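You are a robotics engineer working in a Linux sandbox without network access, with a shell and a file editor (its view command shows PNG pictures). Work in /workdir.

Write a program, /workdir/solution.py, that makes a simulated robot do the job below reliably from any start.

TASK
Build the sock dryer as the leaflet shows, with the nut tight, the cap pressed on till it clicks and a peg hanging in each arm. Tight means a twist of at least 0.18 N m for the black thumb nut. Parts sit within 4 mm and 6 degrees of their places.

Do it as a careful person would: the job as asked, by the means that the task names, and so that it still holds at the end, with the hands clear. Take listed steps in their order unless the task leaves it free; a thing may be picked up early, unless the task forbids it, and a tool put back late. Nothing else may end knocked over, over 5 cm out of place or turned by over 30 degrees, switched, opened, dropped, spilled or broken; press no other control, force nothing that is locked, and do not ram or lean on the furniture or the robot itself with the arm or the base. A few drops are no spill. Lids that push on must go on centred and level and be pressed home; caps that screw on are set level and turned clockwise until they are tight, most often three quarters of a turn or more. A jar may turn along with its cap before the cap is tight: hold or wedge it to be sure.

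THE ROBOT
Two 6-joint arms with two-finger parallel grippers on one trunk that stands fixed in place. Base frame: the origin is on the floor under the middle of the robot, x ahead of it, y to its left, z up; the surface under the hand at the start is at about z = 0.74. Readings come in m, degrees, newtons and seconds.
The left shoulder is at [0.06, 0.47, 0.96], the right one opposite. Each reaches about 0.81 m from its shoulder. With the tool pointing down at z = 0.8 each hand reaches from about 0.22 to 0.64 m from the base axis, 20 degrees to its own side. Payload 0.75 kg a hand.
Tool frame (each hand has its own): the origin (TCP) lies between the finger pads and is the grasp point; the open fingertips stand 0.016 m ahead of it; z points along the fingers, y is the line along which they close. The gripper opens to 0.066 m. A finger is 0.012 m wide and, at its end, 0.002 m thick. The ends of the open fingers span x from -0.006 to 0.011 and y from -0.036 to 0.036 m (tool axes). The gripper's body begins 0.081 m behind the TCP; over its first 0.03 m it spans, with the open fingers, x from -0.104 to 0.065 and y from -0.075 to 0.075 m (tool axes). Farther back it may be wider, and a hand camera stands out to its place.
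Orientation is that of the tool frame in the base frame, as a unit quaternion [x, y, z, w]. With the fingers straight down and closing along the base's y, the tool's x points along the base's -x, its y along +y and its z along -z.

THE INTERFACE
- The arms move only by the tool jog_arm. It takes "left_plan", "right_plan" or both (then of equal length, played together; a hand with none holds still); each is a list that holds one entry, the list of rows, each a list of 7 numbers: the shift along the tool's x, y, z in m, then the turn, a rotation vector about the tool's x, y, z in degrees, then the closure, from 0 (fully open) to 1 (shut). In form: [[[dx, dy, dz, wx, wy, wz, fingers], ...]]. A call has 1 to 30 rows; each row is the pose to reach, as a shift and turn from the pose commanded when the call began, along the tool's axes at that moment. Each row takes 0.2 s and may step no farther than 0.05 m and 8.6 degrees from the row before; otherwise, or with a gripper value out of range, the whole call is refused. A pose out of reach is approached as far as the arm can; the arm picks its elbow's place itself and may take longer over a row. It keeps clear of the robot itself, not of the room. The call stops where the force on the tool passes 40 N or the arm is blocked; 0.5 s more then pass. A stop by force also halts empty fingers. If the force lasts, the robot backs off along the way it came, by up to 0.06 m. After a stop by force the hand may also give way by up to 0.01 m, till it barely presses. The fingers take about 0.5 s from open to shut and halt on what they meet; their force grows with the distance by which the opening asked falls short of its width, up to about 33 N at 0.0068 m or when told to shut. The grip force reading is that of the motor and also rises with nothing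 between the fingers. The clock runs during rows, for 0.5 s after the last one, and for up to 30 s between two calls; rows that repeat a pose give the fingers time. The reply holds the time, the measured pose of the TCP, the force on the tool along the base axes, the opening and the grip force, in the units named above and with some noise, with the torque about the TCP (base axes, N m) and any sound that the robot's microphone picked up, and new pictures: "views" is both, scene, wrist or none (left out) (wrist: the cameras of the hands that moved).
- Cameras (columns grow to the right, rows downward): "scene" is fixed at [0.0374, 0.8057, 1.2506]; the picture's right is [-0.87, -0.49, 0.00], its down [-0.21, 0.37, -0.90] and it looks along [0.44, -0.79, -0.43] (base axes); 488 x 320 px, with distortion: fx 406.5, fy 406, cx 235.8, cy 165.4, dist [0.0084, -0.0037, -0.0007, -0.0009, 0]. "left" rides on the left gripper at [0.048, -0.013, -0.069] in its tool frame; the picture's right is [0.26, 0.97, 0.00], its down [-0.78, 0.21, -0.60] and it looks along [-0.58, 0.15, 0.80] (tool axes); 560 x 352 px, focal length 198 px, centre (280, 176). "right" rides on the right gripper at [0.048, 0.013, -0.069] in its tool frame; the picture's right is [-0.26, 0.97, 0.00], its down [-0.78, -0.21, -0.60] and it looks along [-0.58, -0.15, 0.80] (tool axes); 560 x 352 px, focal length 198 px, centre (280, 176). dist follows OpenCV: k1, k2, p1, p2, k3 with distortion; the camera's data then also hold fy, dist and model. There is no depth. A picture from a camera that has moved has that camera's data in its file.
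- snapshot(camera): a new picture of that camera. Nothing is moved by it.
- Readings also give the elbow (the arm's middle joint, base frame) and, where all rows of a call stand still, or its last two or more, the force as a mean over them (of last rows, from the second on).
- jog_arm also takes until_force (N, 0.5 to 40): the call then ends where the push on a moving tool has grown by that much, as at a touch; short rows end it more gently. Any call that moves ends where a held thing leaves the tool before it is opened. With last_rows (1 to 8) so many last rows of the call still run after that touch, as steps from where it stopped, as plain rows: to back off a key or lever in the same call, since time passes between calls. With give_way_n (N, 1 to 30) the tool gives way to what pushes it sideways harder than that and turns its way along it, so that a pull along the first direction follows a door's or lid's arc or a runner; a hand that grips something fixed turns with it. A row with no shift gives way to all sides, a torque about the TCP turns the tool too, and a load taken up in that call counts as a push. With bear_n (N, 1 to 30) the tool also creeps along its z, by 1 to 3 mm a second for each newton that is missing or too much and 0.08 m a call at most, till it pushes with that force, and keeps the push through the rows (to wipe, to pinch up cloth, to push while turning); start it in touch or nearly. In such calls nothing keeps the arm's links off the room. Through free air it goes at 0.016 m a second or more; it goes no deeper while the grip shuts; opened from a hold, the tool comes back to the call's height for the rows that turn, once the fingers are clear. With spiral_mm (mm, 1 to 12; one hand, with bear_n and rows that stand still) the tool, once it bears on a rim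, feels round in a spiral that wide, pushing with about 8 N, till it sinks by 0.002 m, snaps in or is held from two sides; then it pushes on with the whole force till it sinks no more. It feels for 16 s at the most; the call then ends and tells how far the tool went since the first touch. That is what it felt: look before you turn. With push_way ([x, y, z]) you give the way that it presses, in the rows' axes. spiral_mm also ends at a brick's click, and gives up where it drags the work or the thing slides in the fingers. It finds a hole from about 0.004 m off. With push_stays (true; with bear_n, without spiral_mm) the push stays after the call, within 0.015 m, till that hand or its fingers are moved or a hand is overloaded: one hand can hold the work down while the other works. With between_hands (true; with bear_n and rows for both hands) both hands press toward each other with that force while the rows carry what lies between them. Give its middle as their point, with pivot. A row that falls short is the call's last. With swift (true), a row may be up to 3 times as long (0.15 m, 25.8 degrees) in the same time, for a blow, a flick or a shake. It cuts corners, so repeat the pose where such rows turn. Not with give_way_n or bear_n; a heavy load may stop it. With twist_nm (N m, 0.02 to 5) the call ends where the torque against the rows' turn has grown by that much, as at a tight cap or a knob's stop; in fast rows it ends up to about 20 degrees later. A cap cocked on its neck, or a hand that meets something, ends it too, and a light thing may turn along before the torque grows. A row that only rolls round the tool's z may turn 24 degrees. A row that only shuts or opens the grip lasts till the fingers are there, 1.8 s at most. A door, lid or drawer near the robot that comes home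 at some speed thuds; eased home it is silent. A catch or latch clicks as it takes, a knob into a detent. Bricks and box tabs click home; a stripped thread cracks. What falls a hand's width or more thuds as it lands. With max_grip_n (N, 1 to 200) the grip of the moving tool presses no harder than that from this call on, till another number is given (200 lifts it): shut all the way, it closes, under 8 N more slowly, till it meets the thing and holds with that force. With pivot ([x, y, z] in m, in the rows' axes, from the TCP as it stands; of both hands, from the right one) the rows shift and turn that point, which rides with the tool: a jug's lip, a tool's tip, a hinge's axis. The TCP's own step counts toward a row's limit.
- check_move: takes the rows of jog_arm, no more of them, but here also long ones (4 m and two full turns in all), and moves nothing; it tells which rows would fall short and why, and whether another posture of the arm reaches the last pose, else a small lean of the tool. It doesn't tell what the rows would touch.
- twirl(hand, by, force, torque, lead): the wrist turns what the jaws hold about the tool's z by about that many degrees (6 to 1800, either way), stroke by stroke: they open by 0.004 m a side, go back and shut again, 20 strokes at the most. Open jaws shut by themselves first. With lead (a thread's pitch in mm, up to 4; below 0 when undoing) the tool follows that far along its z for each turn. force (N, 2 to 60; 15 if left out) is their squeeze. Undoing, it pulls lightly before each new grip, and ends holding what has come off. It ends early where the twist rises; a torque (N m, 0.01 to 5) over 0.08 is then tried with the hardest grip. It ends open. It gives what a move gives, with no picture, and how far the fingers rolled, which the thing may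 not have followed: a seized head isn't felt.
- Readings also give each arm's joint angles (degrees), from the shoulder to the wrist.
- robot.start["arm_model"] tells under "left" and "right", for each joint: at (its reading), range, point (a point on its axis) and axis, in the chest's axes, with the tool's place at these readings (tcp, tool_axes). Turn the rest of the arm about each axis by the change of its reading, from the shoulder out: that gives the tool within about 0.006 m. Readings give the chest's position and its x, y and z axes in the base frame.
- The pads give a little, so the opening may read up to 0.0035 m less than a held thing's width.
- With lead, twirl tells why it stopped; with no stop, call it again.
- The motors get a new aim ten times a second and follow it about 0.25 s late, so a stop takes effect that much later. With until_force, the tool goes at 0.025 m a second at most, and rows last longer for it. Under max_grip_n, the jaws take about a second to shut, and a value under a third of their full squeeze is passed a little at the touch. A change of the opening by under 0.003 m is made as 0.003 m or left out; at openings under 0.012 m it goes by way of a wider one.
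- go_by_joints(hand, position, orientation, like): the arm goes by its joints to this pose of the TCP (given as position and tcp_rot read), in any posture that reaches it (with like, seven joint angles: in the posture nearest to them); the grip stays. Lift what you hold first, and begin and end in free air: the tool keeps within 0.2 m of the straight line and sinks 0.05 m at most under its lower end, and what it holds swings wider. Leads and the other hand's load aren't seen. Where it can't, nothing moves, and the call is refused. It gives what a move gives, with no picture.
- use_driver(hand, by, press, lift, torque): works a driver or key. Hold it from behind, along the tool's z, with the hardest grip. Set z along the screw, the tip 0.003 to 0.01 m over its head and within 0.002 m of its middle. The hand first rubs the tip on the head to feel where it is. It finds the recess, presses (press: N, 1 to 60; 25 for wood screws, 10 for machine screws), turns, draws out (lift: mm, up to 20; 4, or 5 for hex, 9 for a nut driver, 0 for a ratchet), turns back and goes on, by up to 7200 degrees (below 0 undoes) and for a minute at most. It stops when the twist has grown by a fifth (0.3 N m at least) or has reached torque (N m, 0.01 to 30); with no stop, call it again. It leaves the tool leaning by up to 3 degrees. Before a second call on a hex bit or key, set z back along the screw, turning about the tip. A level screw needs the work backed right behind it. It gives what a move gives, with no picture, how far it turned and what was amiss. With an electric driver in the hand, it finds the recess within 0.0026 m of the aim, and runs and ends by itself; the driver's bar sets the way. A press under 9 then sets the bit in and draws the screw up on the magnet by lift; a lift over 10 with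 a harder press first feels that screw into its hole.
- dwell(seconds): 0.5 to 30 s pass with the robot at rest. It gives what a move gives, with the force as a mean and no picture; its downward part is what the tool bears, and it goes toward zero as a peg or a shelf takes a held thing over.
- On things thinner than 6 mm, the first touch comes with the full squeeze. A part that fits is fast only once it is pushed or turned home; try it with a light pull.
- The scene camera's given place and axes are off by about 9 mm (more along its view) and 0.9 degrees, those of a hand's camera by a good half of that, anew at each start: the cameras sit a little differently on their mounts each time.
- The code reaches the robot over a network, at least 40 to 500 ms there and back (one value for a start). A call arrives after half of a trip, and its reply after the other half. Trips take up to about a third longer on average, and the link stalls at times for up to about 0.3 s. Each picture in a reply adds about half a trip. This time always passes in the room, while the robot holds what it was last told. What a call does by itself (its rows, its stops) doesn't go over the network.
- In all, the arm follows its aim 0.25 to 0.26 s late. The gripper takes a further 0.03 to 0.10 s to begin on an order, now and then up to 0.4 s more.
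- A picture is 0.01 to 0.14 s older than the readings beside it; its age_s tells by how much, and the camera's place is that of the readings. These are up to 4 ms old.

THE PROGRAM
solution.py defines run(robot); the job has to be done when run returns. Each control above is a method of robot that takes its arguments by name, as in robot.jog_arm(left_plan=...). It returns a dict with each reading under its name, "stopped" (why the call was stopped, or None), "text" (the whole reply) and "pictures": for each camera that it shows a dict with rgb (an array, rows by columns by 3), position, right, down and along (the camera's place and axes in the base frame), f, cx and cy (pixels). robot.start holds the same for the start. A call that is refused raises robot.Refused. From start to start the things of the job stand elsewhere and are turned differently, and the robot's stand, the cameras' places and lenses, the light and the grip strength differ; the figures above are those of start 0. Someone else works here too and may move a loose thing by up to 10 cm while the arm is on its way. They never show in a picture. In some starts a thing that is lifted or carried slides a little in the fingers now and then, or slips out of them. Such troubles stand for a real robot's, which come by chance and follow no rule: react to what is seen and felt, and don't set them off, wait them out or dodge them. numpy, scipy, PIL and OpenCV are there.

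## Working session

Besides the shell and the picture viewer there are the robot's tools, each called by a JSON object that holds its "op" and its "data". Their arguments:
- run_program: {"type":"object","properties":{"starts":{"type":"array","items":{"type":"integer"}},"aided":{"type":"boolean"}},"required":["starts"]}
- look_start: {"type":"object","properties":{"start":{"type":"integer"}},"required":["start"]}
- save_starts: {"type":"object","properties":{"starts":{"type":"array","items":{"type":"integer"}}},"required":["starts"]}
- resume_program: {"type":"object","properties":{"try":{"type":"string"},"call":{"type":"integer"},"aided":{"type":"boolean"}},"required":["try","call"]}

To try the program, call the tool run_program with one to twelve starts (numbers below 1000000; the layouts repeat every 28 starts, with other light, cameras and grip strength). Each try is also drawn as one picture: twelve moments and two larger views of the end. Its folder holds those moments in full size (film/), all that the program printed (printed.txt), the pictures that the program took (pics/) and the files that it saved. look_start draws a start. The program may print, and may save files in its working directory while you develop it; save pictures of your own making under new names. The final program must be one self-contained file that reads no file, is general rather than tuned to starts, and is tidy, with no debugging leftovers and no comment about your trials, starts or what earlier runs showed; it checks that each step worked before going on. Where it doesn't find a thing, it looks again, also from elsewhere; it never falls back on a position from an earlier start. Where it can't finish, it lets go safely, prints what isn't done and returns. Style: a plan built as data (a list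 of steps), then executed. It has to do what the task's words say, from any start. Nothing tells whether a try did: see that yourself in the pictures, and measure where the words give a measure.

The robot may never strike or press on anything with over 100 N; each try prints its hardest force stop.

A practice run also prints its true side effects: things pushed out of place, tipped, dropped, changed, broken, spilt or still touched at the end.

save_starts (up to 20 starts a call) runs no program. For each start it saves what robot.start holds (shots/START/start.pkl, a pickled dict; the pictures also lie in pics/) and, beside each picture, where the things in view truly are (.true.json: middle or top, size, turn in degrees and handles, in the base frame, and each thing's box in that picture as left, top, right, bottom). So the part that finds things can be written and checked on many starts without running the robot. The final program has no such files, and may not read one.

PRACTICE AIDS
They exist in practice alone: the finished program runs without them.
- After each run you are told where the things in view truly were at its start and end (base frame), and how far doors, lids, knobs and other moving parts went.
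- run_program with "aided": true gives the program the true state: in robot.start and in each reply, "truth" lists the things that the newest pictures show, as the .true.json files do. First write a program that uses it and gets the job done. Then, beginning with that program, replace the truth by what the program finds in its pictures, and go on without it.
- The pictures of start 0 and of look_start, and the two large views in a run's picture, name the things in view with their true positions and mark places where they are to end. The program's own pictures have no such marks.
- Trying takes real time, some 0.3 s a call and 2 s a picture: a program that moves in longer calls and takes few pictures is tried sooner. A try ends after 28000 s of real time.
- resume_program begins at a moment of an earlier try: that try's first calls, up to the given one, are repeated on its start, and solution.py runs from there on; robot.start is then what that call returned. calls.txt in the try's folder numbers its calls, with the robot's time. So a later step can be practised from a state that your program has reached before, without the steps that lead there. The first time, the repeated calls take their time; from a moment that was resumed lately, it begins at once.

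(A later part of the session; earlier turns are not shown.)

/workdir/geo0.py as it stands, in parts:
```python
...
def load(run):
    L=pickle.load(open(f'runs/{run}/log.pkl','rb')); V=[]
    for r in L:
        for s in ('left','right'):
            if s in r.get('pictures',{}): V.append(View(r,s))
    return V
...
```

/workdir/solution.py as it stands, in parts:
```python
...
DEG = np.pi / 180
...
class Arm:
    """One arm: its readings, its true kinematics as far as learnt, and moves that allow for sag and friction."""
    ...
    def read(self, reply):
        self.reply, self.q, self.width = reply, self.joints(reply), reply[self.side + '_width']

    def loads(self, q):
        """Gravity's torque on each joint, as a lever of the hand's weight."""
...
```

View /workdir/v/a.png

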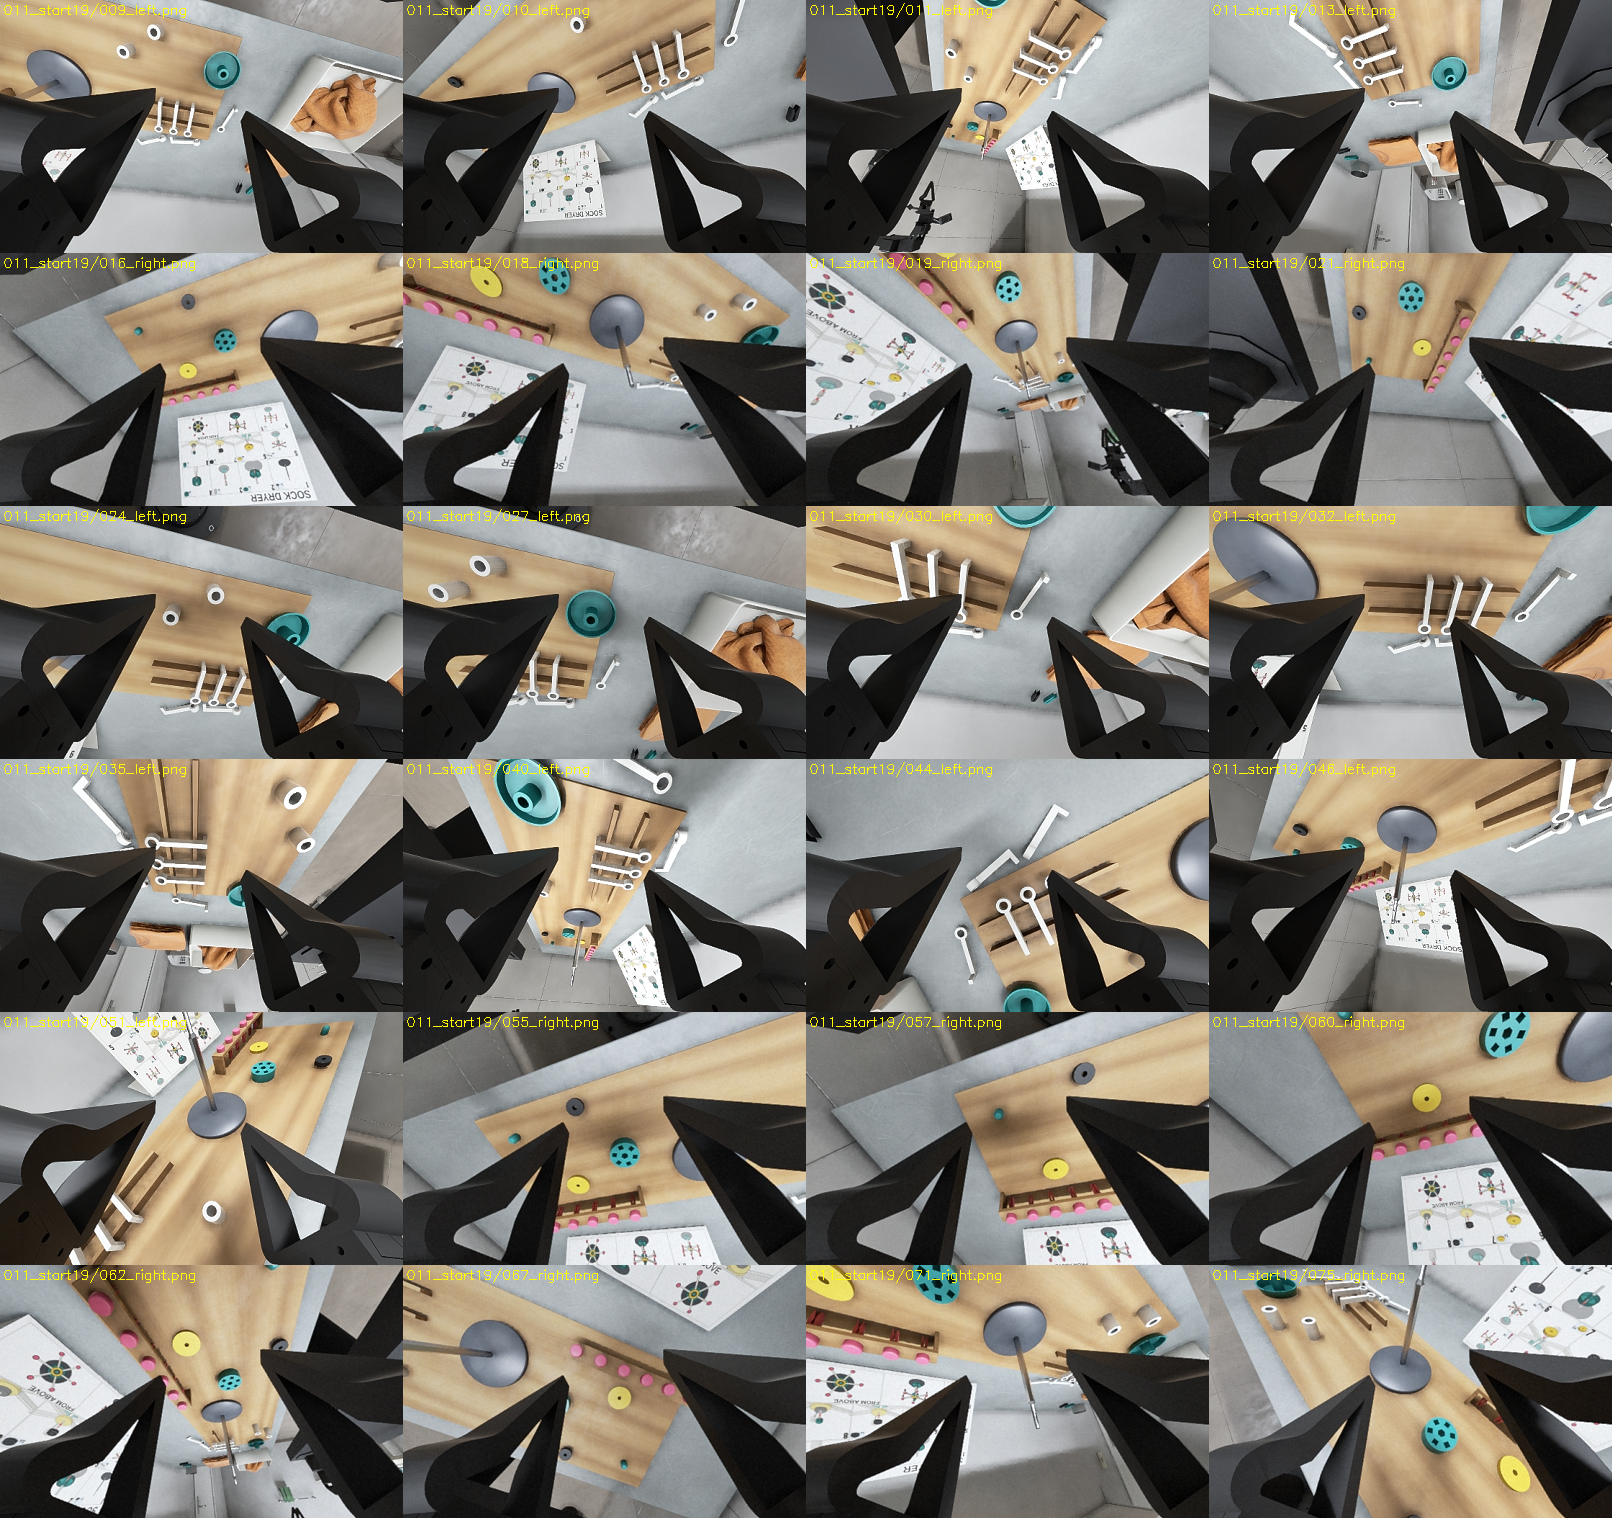

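{"op": "run_program", "data": {"starts": [7,22,26,10,11,13,16,23,25,27], "aided": true}}

```text
start 7: the program ran to its end; ended at 178 s after 57 calls; force stops 0; side effects: none; picture: runs/012_start7/film.png
truly, at the start (base frame, m): peg dish middle [0.324, 0.323, 0.77], turned 152.0 degrees; mast sleeve middle [0.297, 0.474, 0.761], turned 63.0 degrees; mast sleeve middle [0.61, 0.297, 0.761], turned 2.0 degrees; dryer hub middle [0.443, -0.241, 0.761], turned -107.0 degrees; dryer arm middle [0.484, 0.425, 0.768], turned 0.0 degrees; hanging peg middle [0.511, -0.155, 0.789], turned -90.0 degrees; dryer arm middle [0.456, 0.497, 0.749], turned 1.0 degrees; hanging peg middle [0.511, -0.202, 0.789], turned -90.0 degrees; dryer arm middle [0.484, 0.333, 0.768], turned 0.0 degrees; hanging peg middle [0.511, -0.249, 0.789], turned -90.0 degrees; dryer arm middle [0.484, 0.287, 0.768], turned 0.0 degrees; hanging peg middle [0.511, -0.296, 0.789], turned -90.0 degrees; dryer arm middle [0.484, 0.241, 0.768], turned 0.0 degrees; hanging peg middle [0.511, -0.343, 0.789], turned -90.0 degrees; dryer arm middle [0.594, 0.206, 0.749], turned -82.0 degrees; hanging peg middle [0.511, -0.39, 0.789], turned -90.0 degrees
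truly, at the end (base frame, m): peg dish middle [0.324, 0.323, 0.77], turned 152.0 degrees; mast sleeve middle [0.297, 0.474, 0.761], turned 63.0 degrees; mast sleeve middle [0.61, 0.297, 0.761], turned 2.0 degrees; dryer hub middle [0.443, -0.241, 0.761], turned -107.0 degrees; dryer arm middle [0.484, 0.425, 0.768], turned 0.0 degrees; hanging peg middle [0.511, -0.155, 0.789], turned -90.0 degrees; dryer arm middle [0.456, 0.497, 0.749], turned 1.0 degrees; hanging peg middle [0.511, -0.202, 0.789], turned -90.0 degrees; dryer arm middle [0.484, 0.333, 0.768], turned 0.0 degrees; hanging peg middle [0.511, -0.249, 0.789], turned -90.0 degrees; dryer arm middle [0.484, 0.287, 0.768], turned 0.0 degrees; hanging peg middle [0.511, -0.296, 0.789], turned -90.0 degrees; dryer arm middle [0.484, 0.241, 0.768], turned 0.0 degrees; hanging peg middle [0.511, -0.343, 0.789], turned -90.0 degrees; dryer arm middle [0.594, 0.206, 0.749], turned -82.0 degrees; hanging peg middle [0.511, -0.39, 0.789], turned -90.0 degrees
skip right n4 [ 32.  11.  91.  -7.  50. 176.]

start 22: the program ran to its end; ended at 183 s after 62 calls; force stops 0; side effects: none; picture: runs/012_start22/film.png
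truly, at the start (base frame, m): peg dish middle [0.44, 0.404, 0.77], turned -91.0 degrees; mast sleeve middle [0.376, 0.28, 0.77], turned 124.0 degrees; mast sleeve middle [0.702, 0.212, 0.761], turned -70.0 degrees; dryer hub middle [0.513, -0.167, 0.761], turned 133.0 degrees; dryer arm middle [0.604, 0.455, 0.757], turned -7.0 degrees; hanging peg middle [0.611, -0.155, 0.789], turned -90.0 degrees; dryer arm middle [0.584, 0.379, 0.768], turned 0.0 degrees; hanging peg middle [0.611, -0.202, 0.789], turned -90.0 degrees; dryer arm middle [0.461, 0.476, 0.748], turned 0.0 degrees; hanging peg middle [0.611, -0.249, 0.789], turned -90.0 degrees; dryer arm middle [0.584, 0.287, 0.768], turned 0.0 degrees; hanging peg middle [0.611, -0.296, 0.789], turned -90.0 degrees; dryer arm middle [0.58, 0.197, 0.758], turned 98.0 degrees; hanging peg middle [0.611, -0.343, 0.789], turned -90.0 degrees; dryer arm middle [0.713, 0.357, 0.756], turned -72.0 degrees; hanging peg middle [0.611, -0.39, 0.789], turned -90.0 degrees
truly, at the end (base frame, m): peg dish middle [0.44, 0.404, 0.77], turned -91.0 degrees; mast sleeve middle [0.376, 0.28, 0.77], turned 124.0 degrees; mast sleeve middle [0.702, 0.212, 0.761], turned -70.0 degrees; dryer hub middle [0.513, -0.167, 0.761], turned 133.0 degrees; dryer arm middle [0.604, 0.455, 0.757], turned -7.0 degrees; hanging peg middle [0.611, -0.155, 0.789], turned -90.0 degrees; dryer arm middle [0.584, 0.379, 0.768], turned 0.0 degrees; hanging peg middle [0.611, -0.202, 0.789], turned -90.0 degrees; dryer arm middle [0.461, 0.476, 0.748], turned 0.0 degrees; hanging peg middle [0.611, -0.249, 0.789], turned -90.0 degrees; dryer arm middle [0.584, 0.287, 0.768], turned 0.0 degrees; hanging peg middle [0.611, -0.296, 0.789], turned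 -90.0 degrees; dryer arm middle [0.58, 0.197, 0.758], turned 98.0 degrees; hanging peg middle [0.611, -0.343, 0.789], turned -90.0 degrees; dryer arm middle [0.713, 0.357, 0.756], turned -72.0 degrees; hanging peg middle [0.611, -0.39, 0.789], turned -90.0 degrees

start 26: the program ran to its end; ended at 176 s after 60 calls; force stops 0; side effects: none; picture: runs/012_start26/film.png
truly, at the start (base frame, m): peg dish middle [0.4, 0.346, 0.77], turned -94.0 degrees; mast sleeve middle [0.48, 0.304, 0.77], turned -111.0 degrees; mast sleeve middle [0.432, 0.227, 0.77], turned -175.0 degrees; dryer hub middle [0.595, -0.144, 0.761], turned 43.0 degrees; dryer arm middle [0.633, 0.402, 0.768], turned -167.0 degrees; hanging peg middle [0.661, -0.155, 0.789], turned -90.0 degrees; dryer arm middle [0.548, 0.358, 0.757], turned 92.0 degrees; hanging peg middle [0.661, -0.202, 0.789], turned -90.0 degrees; dryer arm middle [0.634, 0.333, 0.768], turned 0.0 degrees; hanging peg middle [0.661, -0.249, 0.789], turned -90.0 degrees; dryer arm middle [0.634, 0.287, 0.768], turned 0.0 degrees; hanging peg middle [0.661, -0.296, 0.789], turned -90.0 degrees; dryer arm middle [0.54, 0.497, 0.748], turned 29.0 degrees; hanging peg middle [0.661, -0.343, 0.789], turned -90.0 degrees; dryer arm middle [0.737, 0.331, 0.749], turned 93.0 degrees; hanging peg middle [0.661, -0.39, 0.789], turned -90.0 degrees
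truly, at the end (base frame, m): peg dish middle [0.4, 0.346, 0.77], turned -94.0 degrees; mast sleeve middle [0.48, 0.304, 0.77], turned -111.0 degrees; mast sleeve middle [0.432, 0.227, 0.77], turned -175.0 degrees; dryer hub middle [0.595, -0.144, 0.761], turned 43.0 degrees; dryer arm middle [0.633, 0.402, 0.768], turned -167.0 degrees; hanging peg middle [0.661, -0.155, 0.789], turned -90.0 degrees; dryer arm middle [0.548, 0.358, 0.757], turned 92.0 degrees; hanging peg middle [0.661, -0.202, 0.789], turned -90.0 degrees; dryer arm middle [0.634, 0.333, 0.768], turned 0.0 degrees; hanging peg middle [0.661, -0.249, 0.789], turned -90.0 degrees; dryer arm middle [0.634, 0.287, 0.768], turned 0.0 degrees; hanging peg middle [0.661, -0.296, 0.789], turned -90.0 degrees; dryer arm middle [0.54, 0.497, 0.748], turned 29.0 degrees; hanging peg middle [0.661, -0.343, 0.789], turned -90.0 degrees; dryer arm middle [0.737, 0.331, 0.749], turned 93.0 degrees; hanging peg middle [0.661, -0.39, 0.789], turned -90.0 degrees
skip left n4 [nan nan nan nan nan nan]

start 10: the program ran to its end; ended at 185 s after 62 calls; force stops 0; side effects: none; picture: runs/012_start10/film.png
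truly, at the start (base frame, m): peg dish middle [0.421, 0.38, 0.77], turned -90.0 degrees; mast sleeve middle [0.471, 0.271, 0.77], turned 51.0 degrees; mast sleeve middle [0.691, 0.25, 0.761], turned -9.0 degrees; dryer hub middle [0.527, -0.225, 0.761], turned -92.0 degrees; dryer arm middle [0.513, 0.469, 0.752], turned 79.0 degrees; hanging peg middle [0.611, -0.155, 0.789], turned -90.0 degrees; dryer arm middle [0.584, 0.379, 0.768], turned 0.0 degrees; hanging peg middle [0.611, -0.202, 0.789], turned -90.0 degrees; dryer arm middle [0.584, 0.333, 0.768], turned 0.0 degrees; hanging peg middle [0.611, -0.249, 0.789], turned -90.0 degrees; dryer arm middle [0.41, 0.487, 0.754], turned 163.0 degrees; hanging peg middle [0.611, -0.296, 0.789], turned -90.0 degrees; dryer arm middle [0.584, 0.241, 0.768], turned 0.0 degrees; hanging peg middle [0.611, -0.343, 0.789], turned -90.0 degrees; dryer arm middle [0.584, 0.195, 0.768], turned 0.0 degrees; hanging peg middle [0.611, -0.39, 0.789], turned -90.0 degrees
truly, at the end (base frame, m): peg dish middle [0.421, 0.38, 0.77], turned -90.0 degrees; mast sleeve middle [0.471, 0.271, 0.77], turned 51.0 degrees; mast sleeve middle [0.691, 0.25, 0.761], turned -9.0 degrees; dryer hub middle [0.527, -0.225, 0.761], turned -92.0 degrees; dryer arm middle [0.513, 0.469, 0.752], turned 79.0 degrees; hanging peg middle [0.611, -0.155, 0.789], turned -90.0 degrees; dryer arm middle [0.584, 0.379, 0.768], turned 0.0 degrees; hanging peg middle [0.611, -0.202, 0.789], turned -90.0 degrees; dryer arm middle [0.584, 0.333, 0.768], turned 0.0 degrees; hanging peg middle [0.611, -0.249, 0.789], turned -90.0 degrees; dryer arm middle [0.41, 0.487, 0.754], turned 163.0 degrees; hanging peg middle [0.611, -0.296, 0.789], turned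 -90.0 degrees; dryer arm middle [0.584, 0.241, 0.768], turned 0.0 degrees; hanging peg middle [0.611, -0.343, 0.789], turned -90.0 degrees; dryer arm middle [0.584, 0.195, 0.768], turned 0.0 degrees; hanging peg middle [0.611, -0.39, 0.789], turned -90.0 degrees

start 11: the program ran to its end; ended at 182 s after 59 calls; force stops 0; side effects: none; picture: runs/012_start11/film.png
truly, at the start (base frame, m): peg dish middle [0.308, 0.167, 0.77], turned -59.0 degrees; mast sleeve middle [0.502, 0.348, 0.752], turned -177.0 degrees; mast sleeve middle [0.371, 0.055, 0.77], turned -90.0 degrees; dryer hub middle [0.325, -0.301, 0.761], turned 118.0 degrees; dryer arm middle [0.432, 0.304, 0.752], turned -25.0 degrees; hanging peg middle [0.561, -0.305, 0.789], turned -90.0 degrees; dryer arm middle [0.534, 0.229, 0.768], turned 0.0 degrees; dryer arm middle [0.534, 0.183, 0.768], turned 0.0 degrees; hanging peg middle [0.561, -0.399, 0.789], turned -90.0 degrees; dryer arm middle [0.436, 0.148, 0.757], turned 73.0 degrees; hanging peg middle [0.561, -0.446, 0.789], turned -90.0 degrees; dryer arm middle [0.534, 0.091, 0.768], turned 0.0 degrees; hanging peg middle [0.561, -0.493, 0.789], turned -90.0 degrees; dryer arm middle [0.639, 0.044, 0.748], turned -82.0 degrees; hanging peg middle [0.561, -0.54, 0.789], turned -90.0 degrees; clamp disc middle [0.479, -0.378, 0.753], turned -30.0 degrees
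truly, at the end (base frame, m): peg dish middle [0.308, 0.167, 0.77], turned -59.0 degrees; mast sleeve middle [0.502, 0.348, 0.752], turned -177.0 degrees; mast sleeve middle [0.371, 0.055, 0.77], turned -90.0 degrees; dryer hub middle [0.325, -0.301, 0.761], turned 118.0 degrees; dryer arm middle [0.432, 0.304, 0.752], turned -25.0 degrees; hanging peg middle [0.561, -0.305, 0.789], turned -90.0 degrees; dryer arm middle [0.534, 0.229, 0.768], turned 0.0 degrees; hanging peg middle [0.561, -0.352, 0.789], turned -90.0 degrees; dryer arm middle [0.534, 0.183, 0.768], turned 0.0 degrees; hanging peg middle [0.561, -0.399, 0.789], turned -90.0 degrees; dryer arm middle [0.436, 0.148, 0.757], turned 73.0 degrees; hanging peg middle [0.561, -0.446, 0.789], turned -90.0 degrees; dryer arm middle [0.534, 0.091, 0.768], turned 0.0 degrees; hanging peg middle [0.561, -0.493, 0.789], turned -90.0 degrees; dryer arm middle [0.639, 0.044, 0.748], turned -82.0 degrees; hanging peg middle [0.561, -0.54, 0.789], turned -90.0 degrees
skip left n4 [nan nan nan nan nan nan]

start 13: the program ran to its end; ended at 194 s after 62 calls; force stops 0; side effects: none; picture: runs/012_start13/film.png
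truly, at the start (base frame, m): peg dish middle [0.356, 0.408, 0.77], turned 60.0 degrees; mast sleeve middle [0.471, 0.378, 0.77], turned -29.0 degrees; mast sleeve middle [0.463, 0.262, 0.77], turned 82.0 degrees; dryer hub middle [0.359, -0.239, 0.761], turned 45.0 degrees; dryer arm middle [0.504, 0.463, 0.752], turned 103.0 degrees; dryer arm middle [0.584, 0.379, 0.768], turned 0.0 degrees; hanging peg middle [0.611, -0.202, 0.789], turned -90.0 degrees; dryer arm middle [0.584, 0.333, 0.768], turned 0.0 degrees; hanging peg middle [0.611, -0.249, 0.789], turned -90.0 degrees; dryer arm middle [0.584, 0.287, 0.768], turned 0.0 degrees; hanging peg middle [0.611, -0.296, 0.789], turned -90.0 degrees; dryer arm middle [0.573, 0.205, 0.768], turned 126.0 degrees; hanging peg middle [0.611, -0.343, 0.789], turned -90.0 degrees; dryer arm middle [0.695, 0.276, 0.749], turned 96.0 degrees; hanging peg middle [0.611, -0.39, 0.789], turned -90.0 degrees; clamp disc middle [0.476, -0.241, 0.753], turned -84.0 degrees
truly, at the end (base frame, m): peg dish middle [0.356, 0.408, 0.77], turned 60.0 degrees; mast sleeve middle [0.471, 0.378, 0.77], turned -29.0 degrees; mast sleeve middle [0.463, 0.262, 0.77], turned 82.0 degrees; dryer hub middle [0.359, -0.239, 0.761], turned 45.0 degrees; dryer arm middle [0.504, 0.463, 0.752], turned 103.0 degrees; hanging peg middle [0.611, -0.155, 0.789], turned -90.0 degrees; dryer arm middle [0.584, 0.379, 0.768], turned 0.0 degrees; hanging peg middle [0.611, -0.202, 0.789], turned -90.0 degrees; dryer arm middle [0.584, 0.333, 0.768], turned 0.0 degrees; hanging peg middle [0.611, -0.249, 0.789], turned -90.0 degrees; dryer arm middle [0.584, 0.287, 0.768], turned 0.0 degrees; hanging peg middle [0.611, -0.296, 0.789], turned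 -90.0 degrees; dryer arm middle [0.573, 0.205, 0.768], turned 126.0 degrees; hanging peg middle [0.611, -0.343, 0.789], turned -90.0 degrees; dryer arm middle [0.695, 0.276, 0.749], turned 96.0 degrees; hanging peg middle [0.611, -0.39, 0.789], turned -90.0 degrees

start 16: the program ran to its end; ended at 189 s after 62 calls; force stops 0; side effects: none; picture: runs/012_start16/film.png
truly, at the start (base frame, m): peg dish middle [0.386, 0.422, 0.768], turned 124.0 degrees; mast sleeve middle [0.557, 0.448, 0.752], turned -179.0 degrees; mast sleeve middle [0.359, 0.176, 0.77], turned -135.0 degrees; dryer hub middle [0.463, -0.196, 0.761], turned 100.0 degrees; dryer arm middle [0.534, 0.375, 0.768], turned 0.0 degrees; hanging peg middle [0.561, -0.205, 0.789], turned -90.0 degrees; dryer arm middle [0.397, 0.257, 0.757], turned 146.0 degrees; hanging peg middle [0.561, -0.252, 0.789], turned -90.0 degrees; dryer arm middle [0.534, 0.283, 0.768], turned 0.0 degrees; hanging peg middle [0.561, -0.299, 0.789], turned -90.0 degrees; dryer arm middle [0.534, 0.237, 0.768], turned 0.0 degrees; hanging peg middle [0.561, -0.346, 0.789], turned -90.0 degrees; dryer arm middle [0.534, 0.191, 0.768], turned 0.0 degrees; hanging peg middle [0.561, -0.393, 0.789], turned -90.0 degrees; dryer arm middle [0.534, 0.145, 0.768], turned 0.0 degrees; hanging peg middle [0.561, -0.44, 0.789], turned -90.0 degrees
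truly, at the end (base frame, m): peg dish middle [0.386, 0.422, 0.768], turned 124.0 degrees; mast sleeve middle [0.557, 0.448, 0.752], turned -179.0 degrees; mast sleeve middle [0.359, 0.176, 0.77], turned -135.0 degrees; dryer hub middle [0.463, -0.196, 0.761], turned 100.0 degrees; dryer arm middle [0.534, 0.375, 0.768], turned 0.0 degrees; hanging peg middle [0.561, -0.205, 0.789], turned -90.0 degrees; dryer arm middle [0.397, 0.257, 0.757], turned 146.0 degrees; hanging peg middle [0.561, -0.252, 0.789], turned -90.0 degrees; dryer arm middle [0.534, 0.283, 0.768], turned 0.0 degrees; hanging peg middle [0.561, -0.299, 0.789], turned -90.0 degrees; dryer arm middle [0.534, 0.237, 0.768], turned 0.0 degrees; hanging peg middle [0.561, -0.346, 0.789], turned -90.0 degrees; dryer arm middle [0.534, 0.191, 0.768], turned 0.0 degrees; hanging peg middle [0.561, -0.393, 0.789], turned -90.0 degrees; dryer arm middle [0.534, 0.145, 0.768], turned 0.0 degrees; hanging peg middle [0.561, -0.44, 0.789], turned -90.0 degrees

start 23: the program ran to its end; ended at 200 s after 59 calls; force stops 0; side effects: none; picture: runs/012_start23/film.png
truly, at the start (base frame, m): peg dish middle [0.434, 0.259, 0.77], turned -80.0 degrees; mast sleeve middle [0.547, 0.349, 0.752], turned -2.0 degrees; mast sleeve middle [0.459, 0.113, 0.77], turned 103.0 degrees; dryer hub middle [0.494, -0.299, 0.761], turned -90.0 degrees; dryer arm middle [0.584, 0.275, 0.768], turned 0.0 degrees; hanging peg middle [0.611, -0.305, 0.789], turned -90.0 degrees; dryer arm middle [0.584, 0.229, 0.768], turned 0.0 degrees; hanging peg middle [0.611, -0.352, 0.789], turned -90.0 degrees; dryer arm middle [0.373, 0.136, 0.752], turned 21.0 degrees; hanging peg middle [0.611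, -0.399, 0.789], turned -90.0 degrees; dryer arm middle [0.584, 0.137, 0.768], turned 0.0 degrees; hanging peg middle [0.611, -0.446, 0.789], turned -90.0 degrees; dryer arm middle [0.584, 0.091, 0.768], turned 0.0 degrees; hanging peg middle [0.611, -0.493, 0.789], turned -90.0 degrees; dryer arm middle [0.584, 0.045, 0.768], turned 0.0 degrees; hanging peg middle [0.611, -0.54, 0.789], turned -90.0 degrees
truly, at the end (base frame, m): peg dish middle [0.434, 0.259, 0.77], turned -80.0 degrees; mast sleeve middle [0.547, 0.349, 0.752], turned -2.0 degrees; mast sleeve middle [0.459, 0.113, 0.77], turned 103.0 degrees; dryer hub middle [0.494, -0.299, 0.761], turned -90.0 degrees; dryer arm middle [0.584, 0.275, 0.768], turned 0.0 degrees; hanging peg middle [0.611, -0.305, 0.789], turned -90.0 degrees; dryer arm middle [0.584, 0.229, 0.768], turned 0.0 degrees; hanging peg middle [0.611, -0.352, 0.789], turned -90.0 degrees; hanging peg middle [0.611, -0.399, 0.789], turned -90.0 degrees; dryer arm middle [0.584, 0.137, 0.768], turned 0.0 degrees; hanging peg middle [0.611, -0.446, 0.789], turned -90.0 degrees; dryer arm middle [0.584, 0.091, 0.768], turned 0.0 degrees; hanging peg middle [0.611, -0.493, 0.789], turned -90.0 degrees; dryer arm middle [0.584, 0.045, 0.768], turned 0.0 degrees; hanging peg middle [0.611, -0.54, 0.789], turned -90.0 degrees; clamp disc middle [0.366, -0.37, 0.753], turned -142.0 degrees
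skip left n4 [nan nan nan nan nan nan]

start 25: the program ran to its end; ended at 207 s after 62 calls; force stops 0; side effects: none; picture: runs/012_start25/film.png
truly, at the start (base frame, m): peg dish middle [0.336, 0.331, 0.77], turned -13.0 degrees; mast sleeve middle [0.442, 0.247, 0.77], turned -34.0 degrees; mast sleeve middle [0.332, 0.103, 0.77], turned -93.0 degrees; dryer hub middle [0.422, -0.295, 0.761], turned 7.0 degrees; dryer arm middle [0.534, 0.325, 0.768], turned 0.0 degrees; hanging peg middle [0.561, -0.255, 0.789], turned -90.0 degrees; dryer arm middle [0.561, 0.264, 0.767], turned 28.0 degrees; hanging peg middle [0.561, -0.302, 0.789], turned -90.0 degrees; dryer arm middle [0.34, 0.178, 0.757], turned -149.0 degrees; hanging peg middle [0.561, -0.349, 0.789], turned -90.0 degrees; dryer arm middle [0.534, 0.187, 0.768], turned 0.0 degrees; hanging peg middle [0.561, -0.396, 0.789], turned -90.0 degrees; dryer arm middle [0.539, 0.407, 0.748], turned 26.0 degrees; hanging peg middle [0.561, -0.443, 0.789], turned -90.0 degrees; dryer arm middle [0.534, 0.095, 0.768], turned 0.0 degrees; hanging peg middle [0.561, -0.49, 0.789], turned -90.0 degrees
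truly, at the end (base frame, m): peg dish middle [0.336, 0.331, 0.77], turned -13.0 degrees; mast sleeve middle [0.442, 0.247, 0.77], turned -34.0 degrees; mast sleeve middle [0.332, 0.103, 0.77], turned -93.0 degrees; dryer hub middle [0.422, -0.295, 0.761], turned 7.0 degrees; dryer arm middle [0.534, 0.325, 0.768], turned 0.0 degrees; hanging peg middle [0.561, -0.255, 0.789], turned -90.0 degrees; dryer arm middle [0.561, 0.264, 0.767], turned 28.0 degrees; hanging peg middle [0.561, -0.302, 0.789], turned -90.0 degrees; dryer arm middle [0.34, 0.178, 0.757], turned -149.0 degrees; hanging peg middle [0.561, -0.349, 0.789], turned -90.0 degrees; dryer arm middle [0.534, 0.187, 0.768], turned 0.0 degrees; hanging peg middle [0.561, -0.396, 0.789], turned -90.0 degrees; dryer arm middle [0.539, 0.407, 0.748], turned 26.0 degrees; hanging peg middle [0.561, -0.443, 0.789], turned -90.0 degrees; dryer arm middle [0.534, 0.095, 0.768], turned 0.0 degrees; hanging peg middle [0.561, -0.49, 0.789], turned -90.0 degrees

start 27: the program ran to its end; ended at 188 s after 62 calls; force stops 0; side effects: none; picture: runs/012_start27/film.png
truly, at the start (base frame, m): peg dish middle [0.325, 0.382, 0.77], turned -91.0 degrees; mast sleeve middle [0.415, 0.307, 0.77], turned 80.0 degrees; mast sleeve middle [0.34, 0.197, 0.77], turned 98.0 degrees; dryer hub middle [0.471, -0.183, 0.761], turned 175.0 degrees; dryer arm middle [0.371, 0.474, 0.748], turned 5.0 degrees; hanging peg middle [0.561, -0.155, 0.789], turned -90.0 degrees; dryer arm middle [0.534, 0.379, 0.768], turned 0.0 degrees; hanging peg middle [0.561, -0.202, 0.789], turned -90.0 degrees; dryer arm middle [0.565, 0.433, 0.768], turned 176.0 degrees; hanging peg middle [0.561, -0.249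, 0.789], turned -90.0 degrees; dryer arm middle [0.549, 0.327, 0.768], turned -176.0 degrees; hanging peg middle [0.561, -0.296, 0.789], turned -90.0 degrees; dryer arm middle [0.661, 0.231, 0.749], turned -83.0 degrees; hanging peg middle [0.561, -0.343, 0.789], turned -90.0 degrees; dryer arm middle [0.534, 0.195, 0.768], turned 0.0 degrees; hanging peg middle [0.561, -0.39, 0.789], turned -90.0 degrees
truly, at the end (base frame, m): peg dish middle [0.325, 0.382, 0.77], turned -91.0 degrees; mast sleeve middle [0.415, 0.307, 0.77], turned 80.0 degrees; mast sleeve middle [0.34, 0.197, 0.77], turned 98.0 degrees; dryer hub middle [0.471, -0.183, 0.761], turned 175.0 degrees; dryer arm middle [0.371, 0.474, 0.748], turned 5.0 degrees; hanging peg middle [0.561, -0.155, 0.789], turned -90.0 degrees; dryer arm middle [0.534, 0.379, 0.768], turned 0.0 degrees; hanging peg middle [0.561, -0.202, 0.789], turned -90.0 degrees; dryer arm middle [0.565, 0.433, 0.768], turned 176.0 degrees; hanging peg middle [0.561, -0.249, 0.789], turned -90.0 degrees; dryer arm middle [0.549, 0.327, 0.768], turned -176.0 degrees; hanging peg middle [0.561, -0.296, 0.789], turned -90.0 degrees; dryer arm middle [0.661, 0.231, 0.749], turned -83.0 degrees; hanging peg middle [0.561, -0.343, 0.789], turned -90.0 degrees; dryer arm middle [0.534, 0.195, 0.768], turned 0.0 degrees; hanging peg middle [0.561, -0.39, 0.789], turned -90.0 degrees
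```

```bash
cd /workdir; cat > t11.py <<'E'
exec(open('solution.py').read())
import glob
np.set_printoptions(precision=3,suppress=True,linewidth=200)
class Fake:
    def __init__(s,st): s.start=st
X=[];Y=[];S=[]
for f in glob.glob('runs/01[12]_*/log.pkl'):
    L,st=pickle.load(open(f,'rb')); A={s:Arm(Fake(st),s) for s in ('left','right')}
    for r in L:
        if r['tag']=='f' and r['cq'] is not None: X.append(A[r['side']].loads(r['q'])); Y.append((r['q']-r['cq'])/DEG); S.append(r['s'])
X,Y,S=map(np.array,(X,Y,S)); print(len(X),X.min(0),X.max(0))
for j in range(6):
    M=np.c_[np.ones(len(X)),X[:,j],-S[:,j],-S[:,j]*abs(X[:,j])]; c=np.linalg.lstsq(M,Y[:,j],rcond=1e-6)[0]; print(j,c,np.std(M@c-Y[:,j]).round(3))
E
python3 t11.py
```

```text
203 [ 0.     0.349  0.274 -0.029 -0.021  0.   ] [0.    1.231 0.534 0.026 0.096 0.   ]
0 [-0.008  0.     0.134  0.   ] 0.11
1 [0.047 1.102 0.275 0.501] 0.148
2 [ 0.067  0.882  0.65  -0.631] 0.227
3 [-0.003  6.285  0.171 -2.471] 0.181
4 [0.02  0.708 0.149 1.474] 0.206
5 [0.02  0.    0.154 0.   ] 0.207
```

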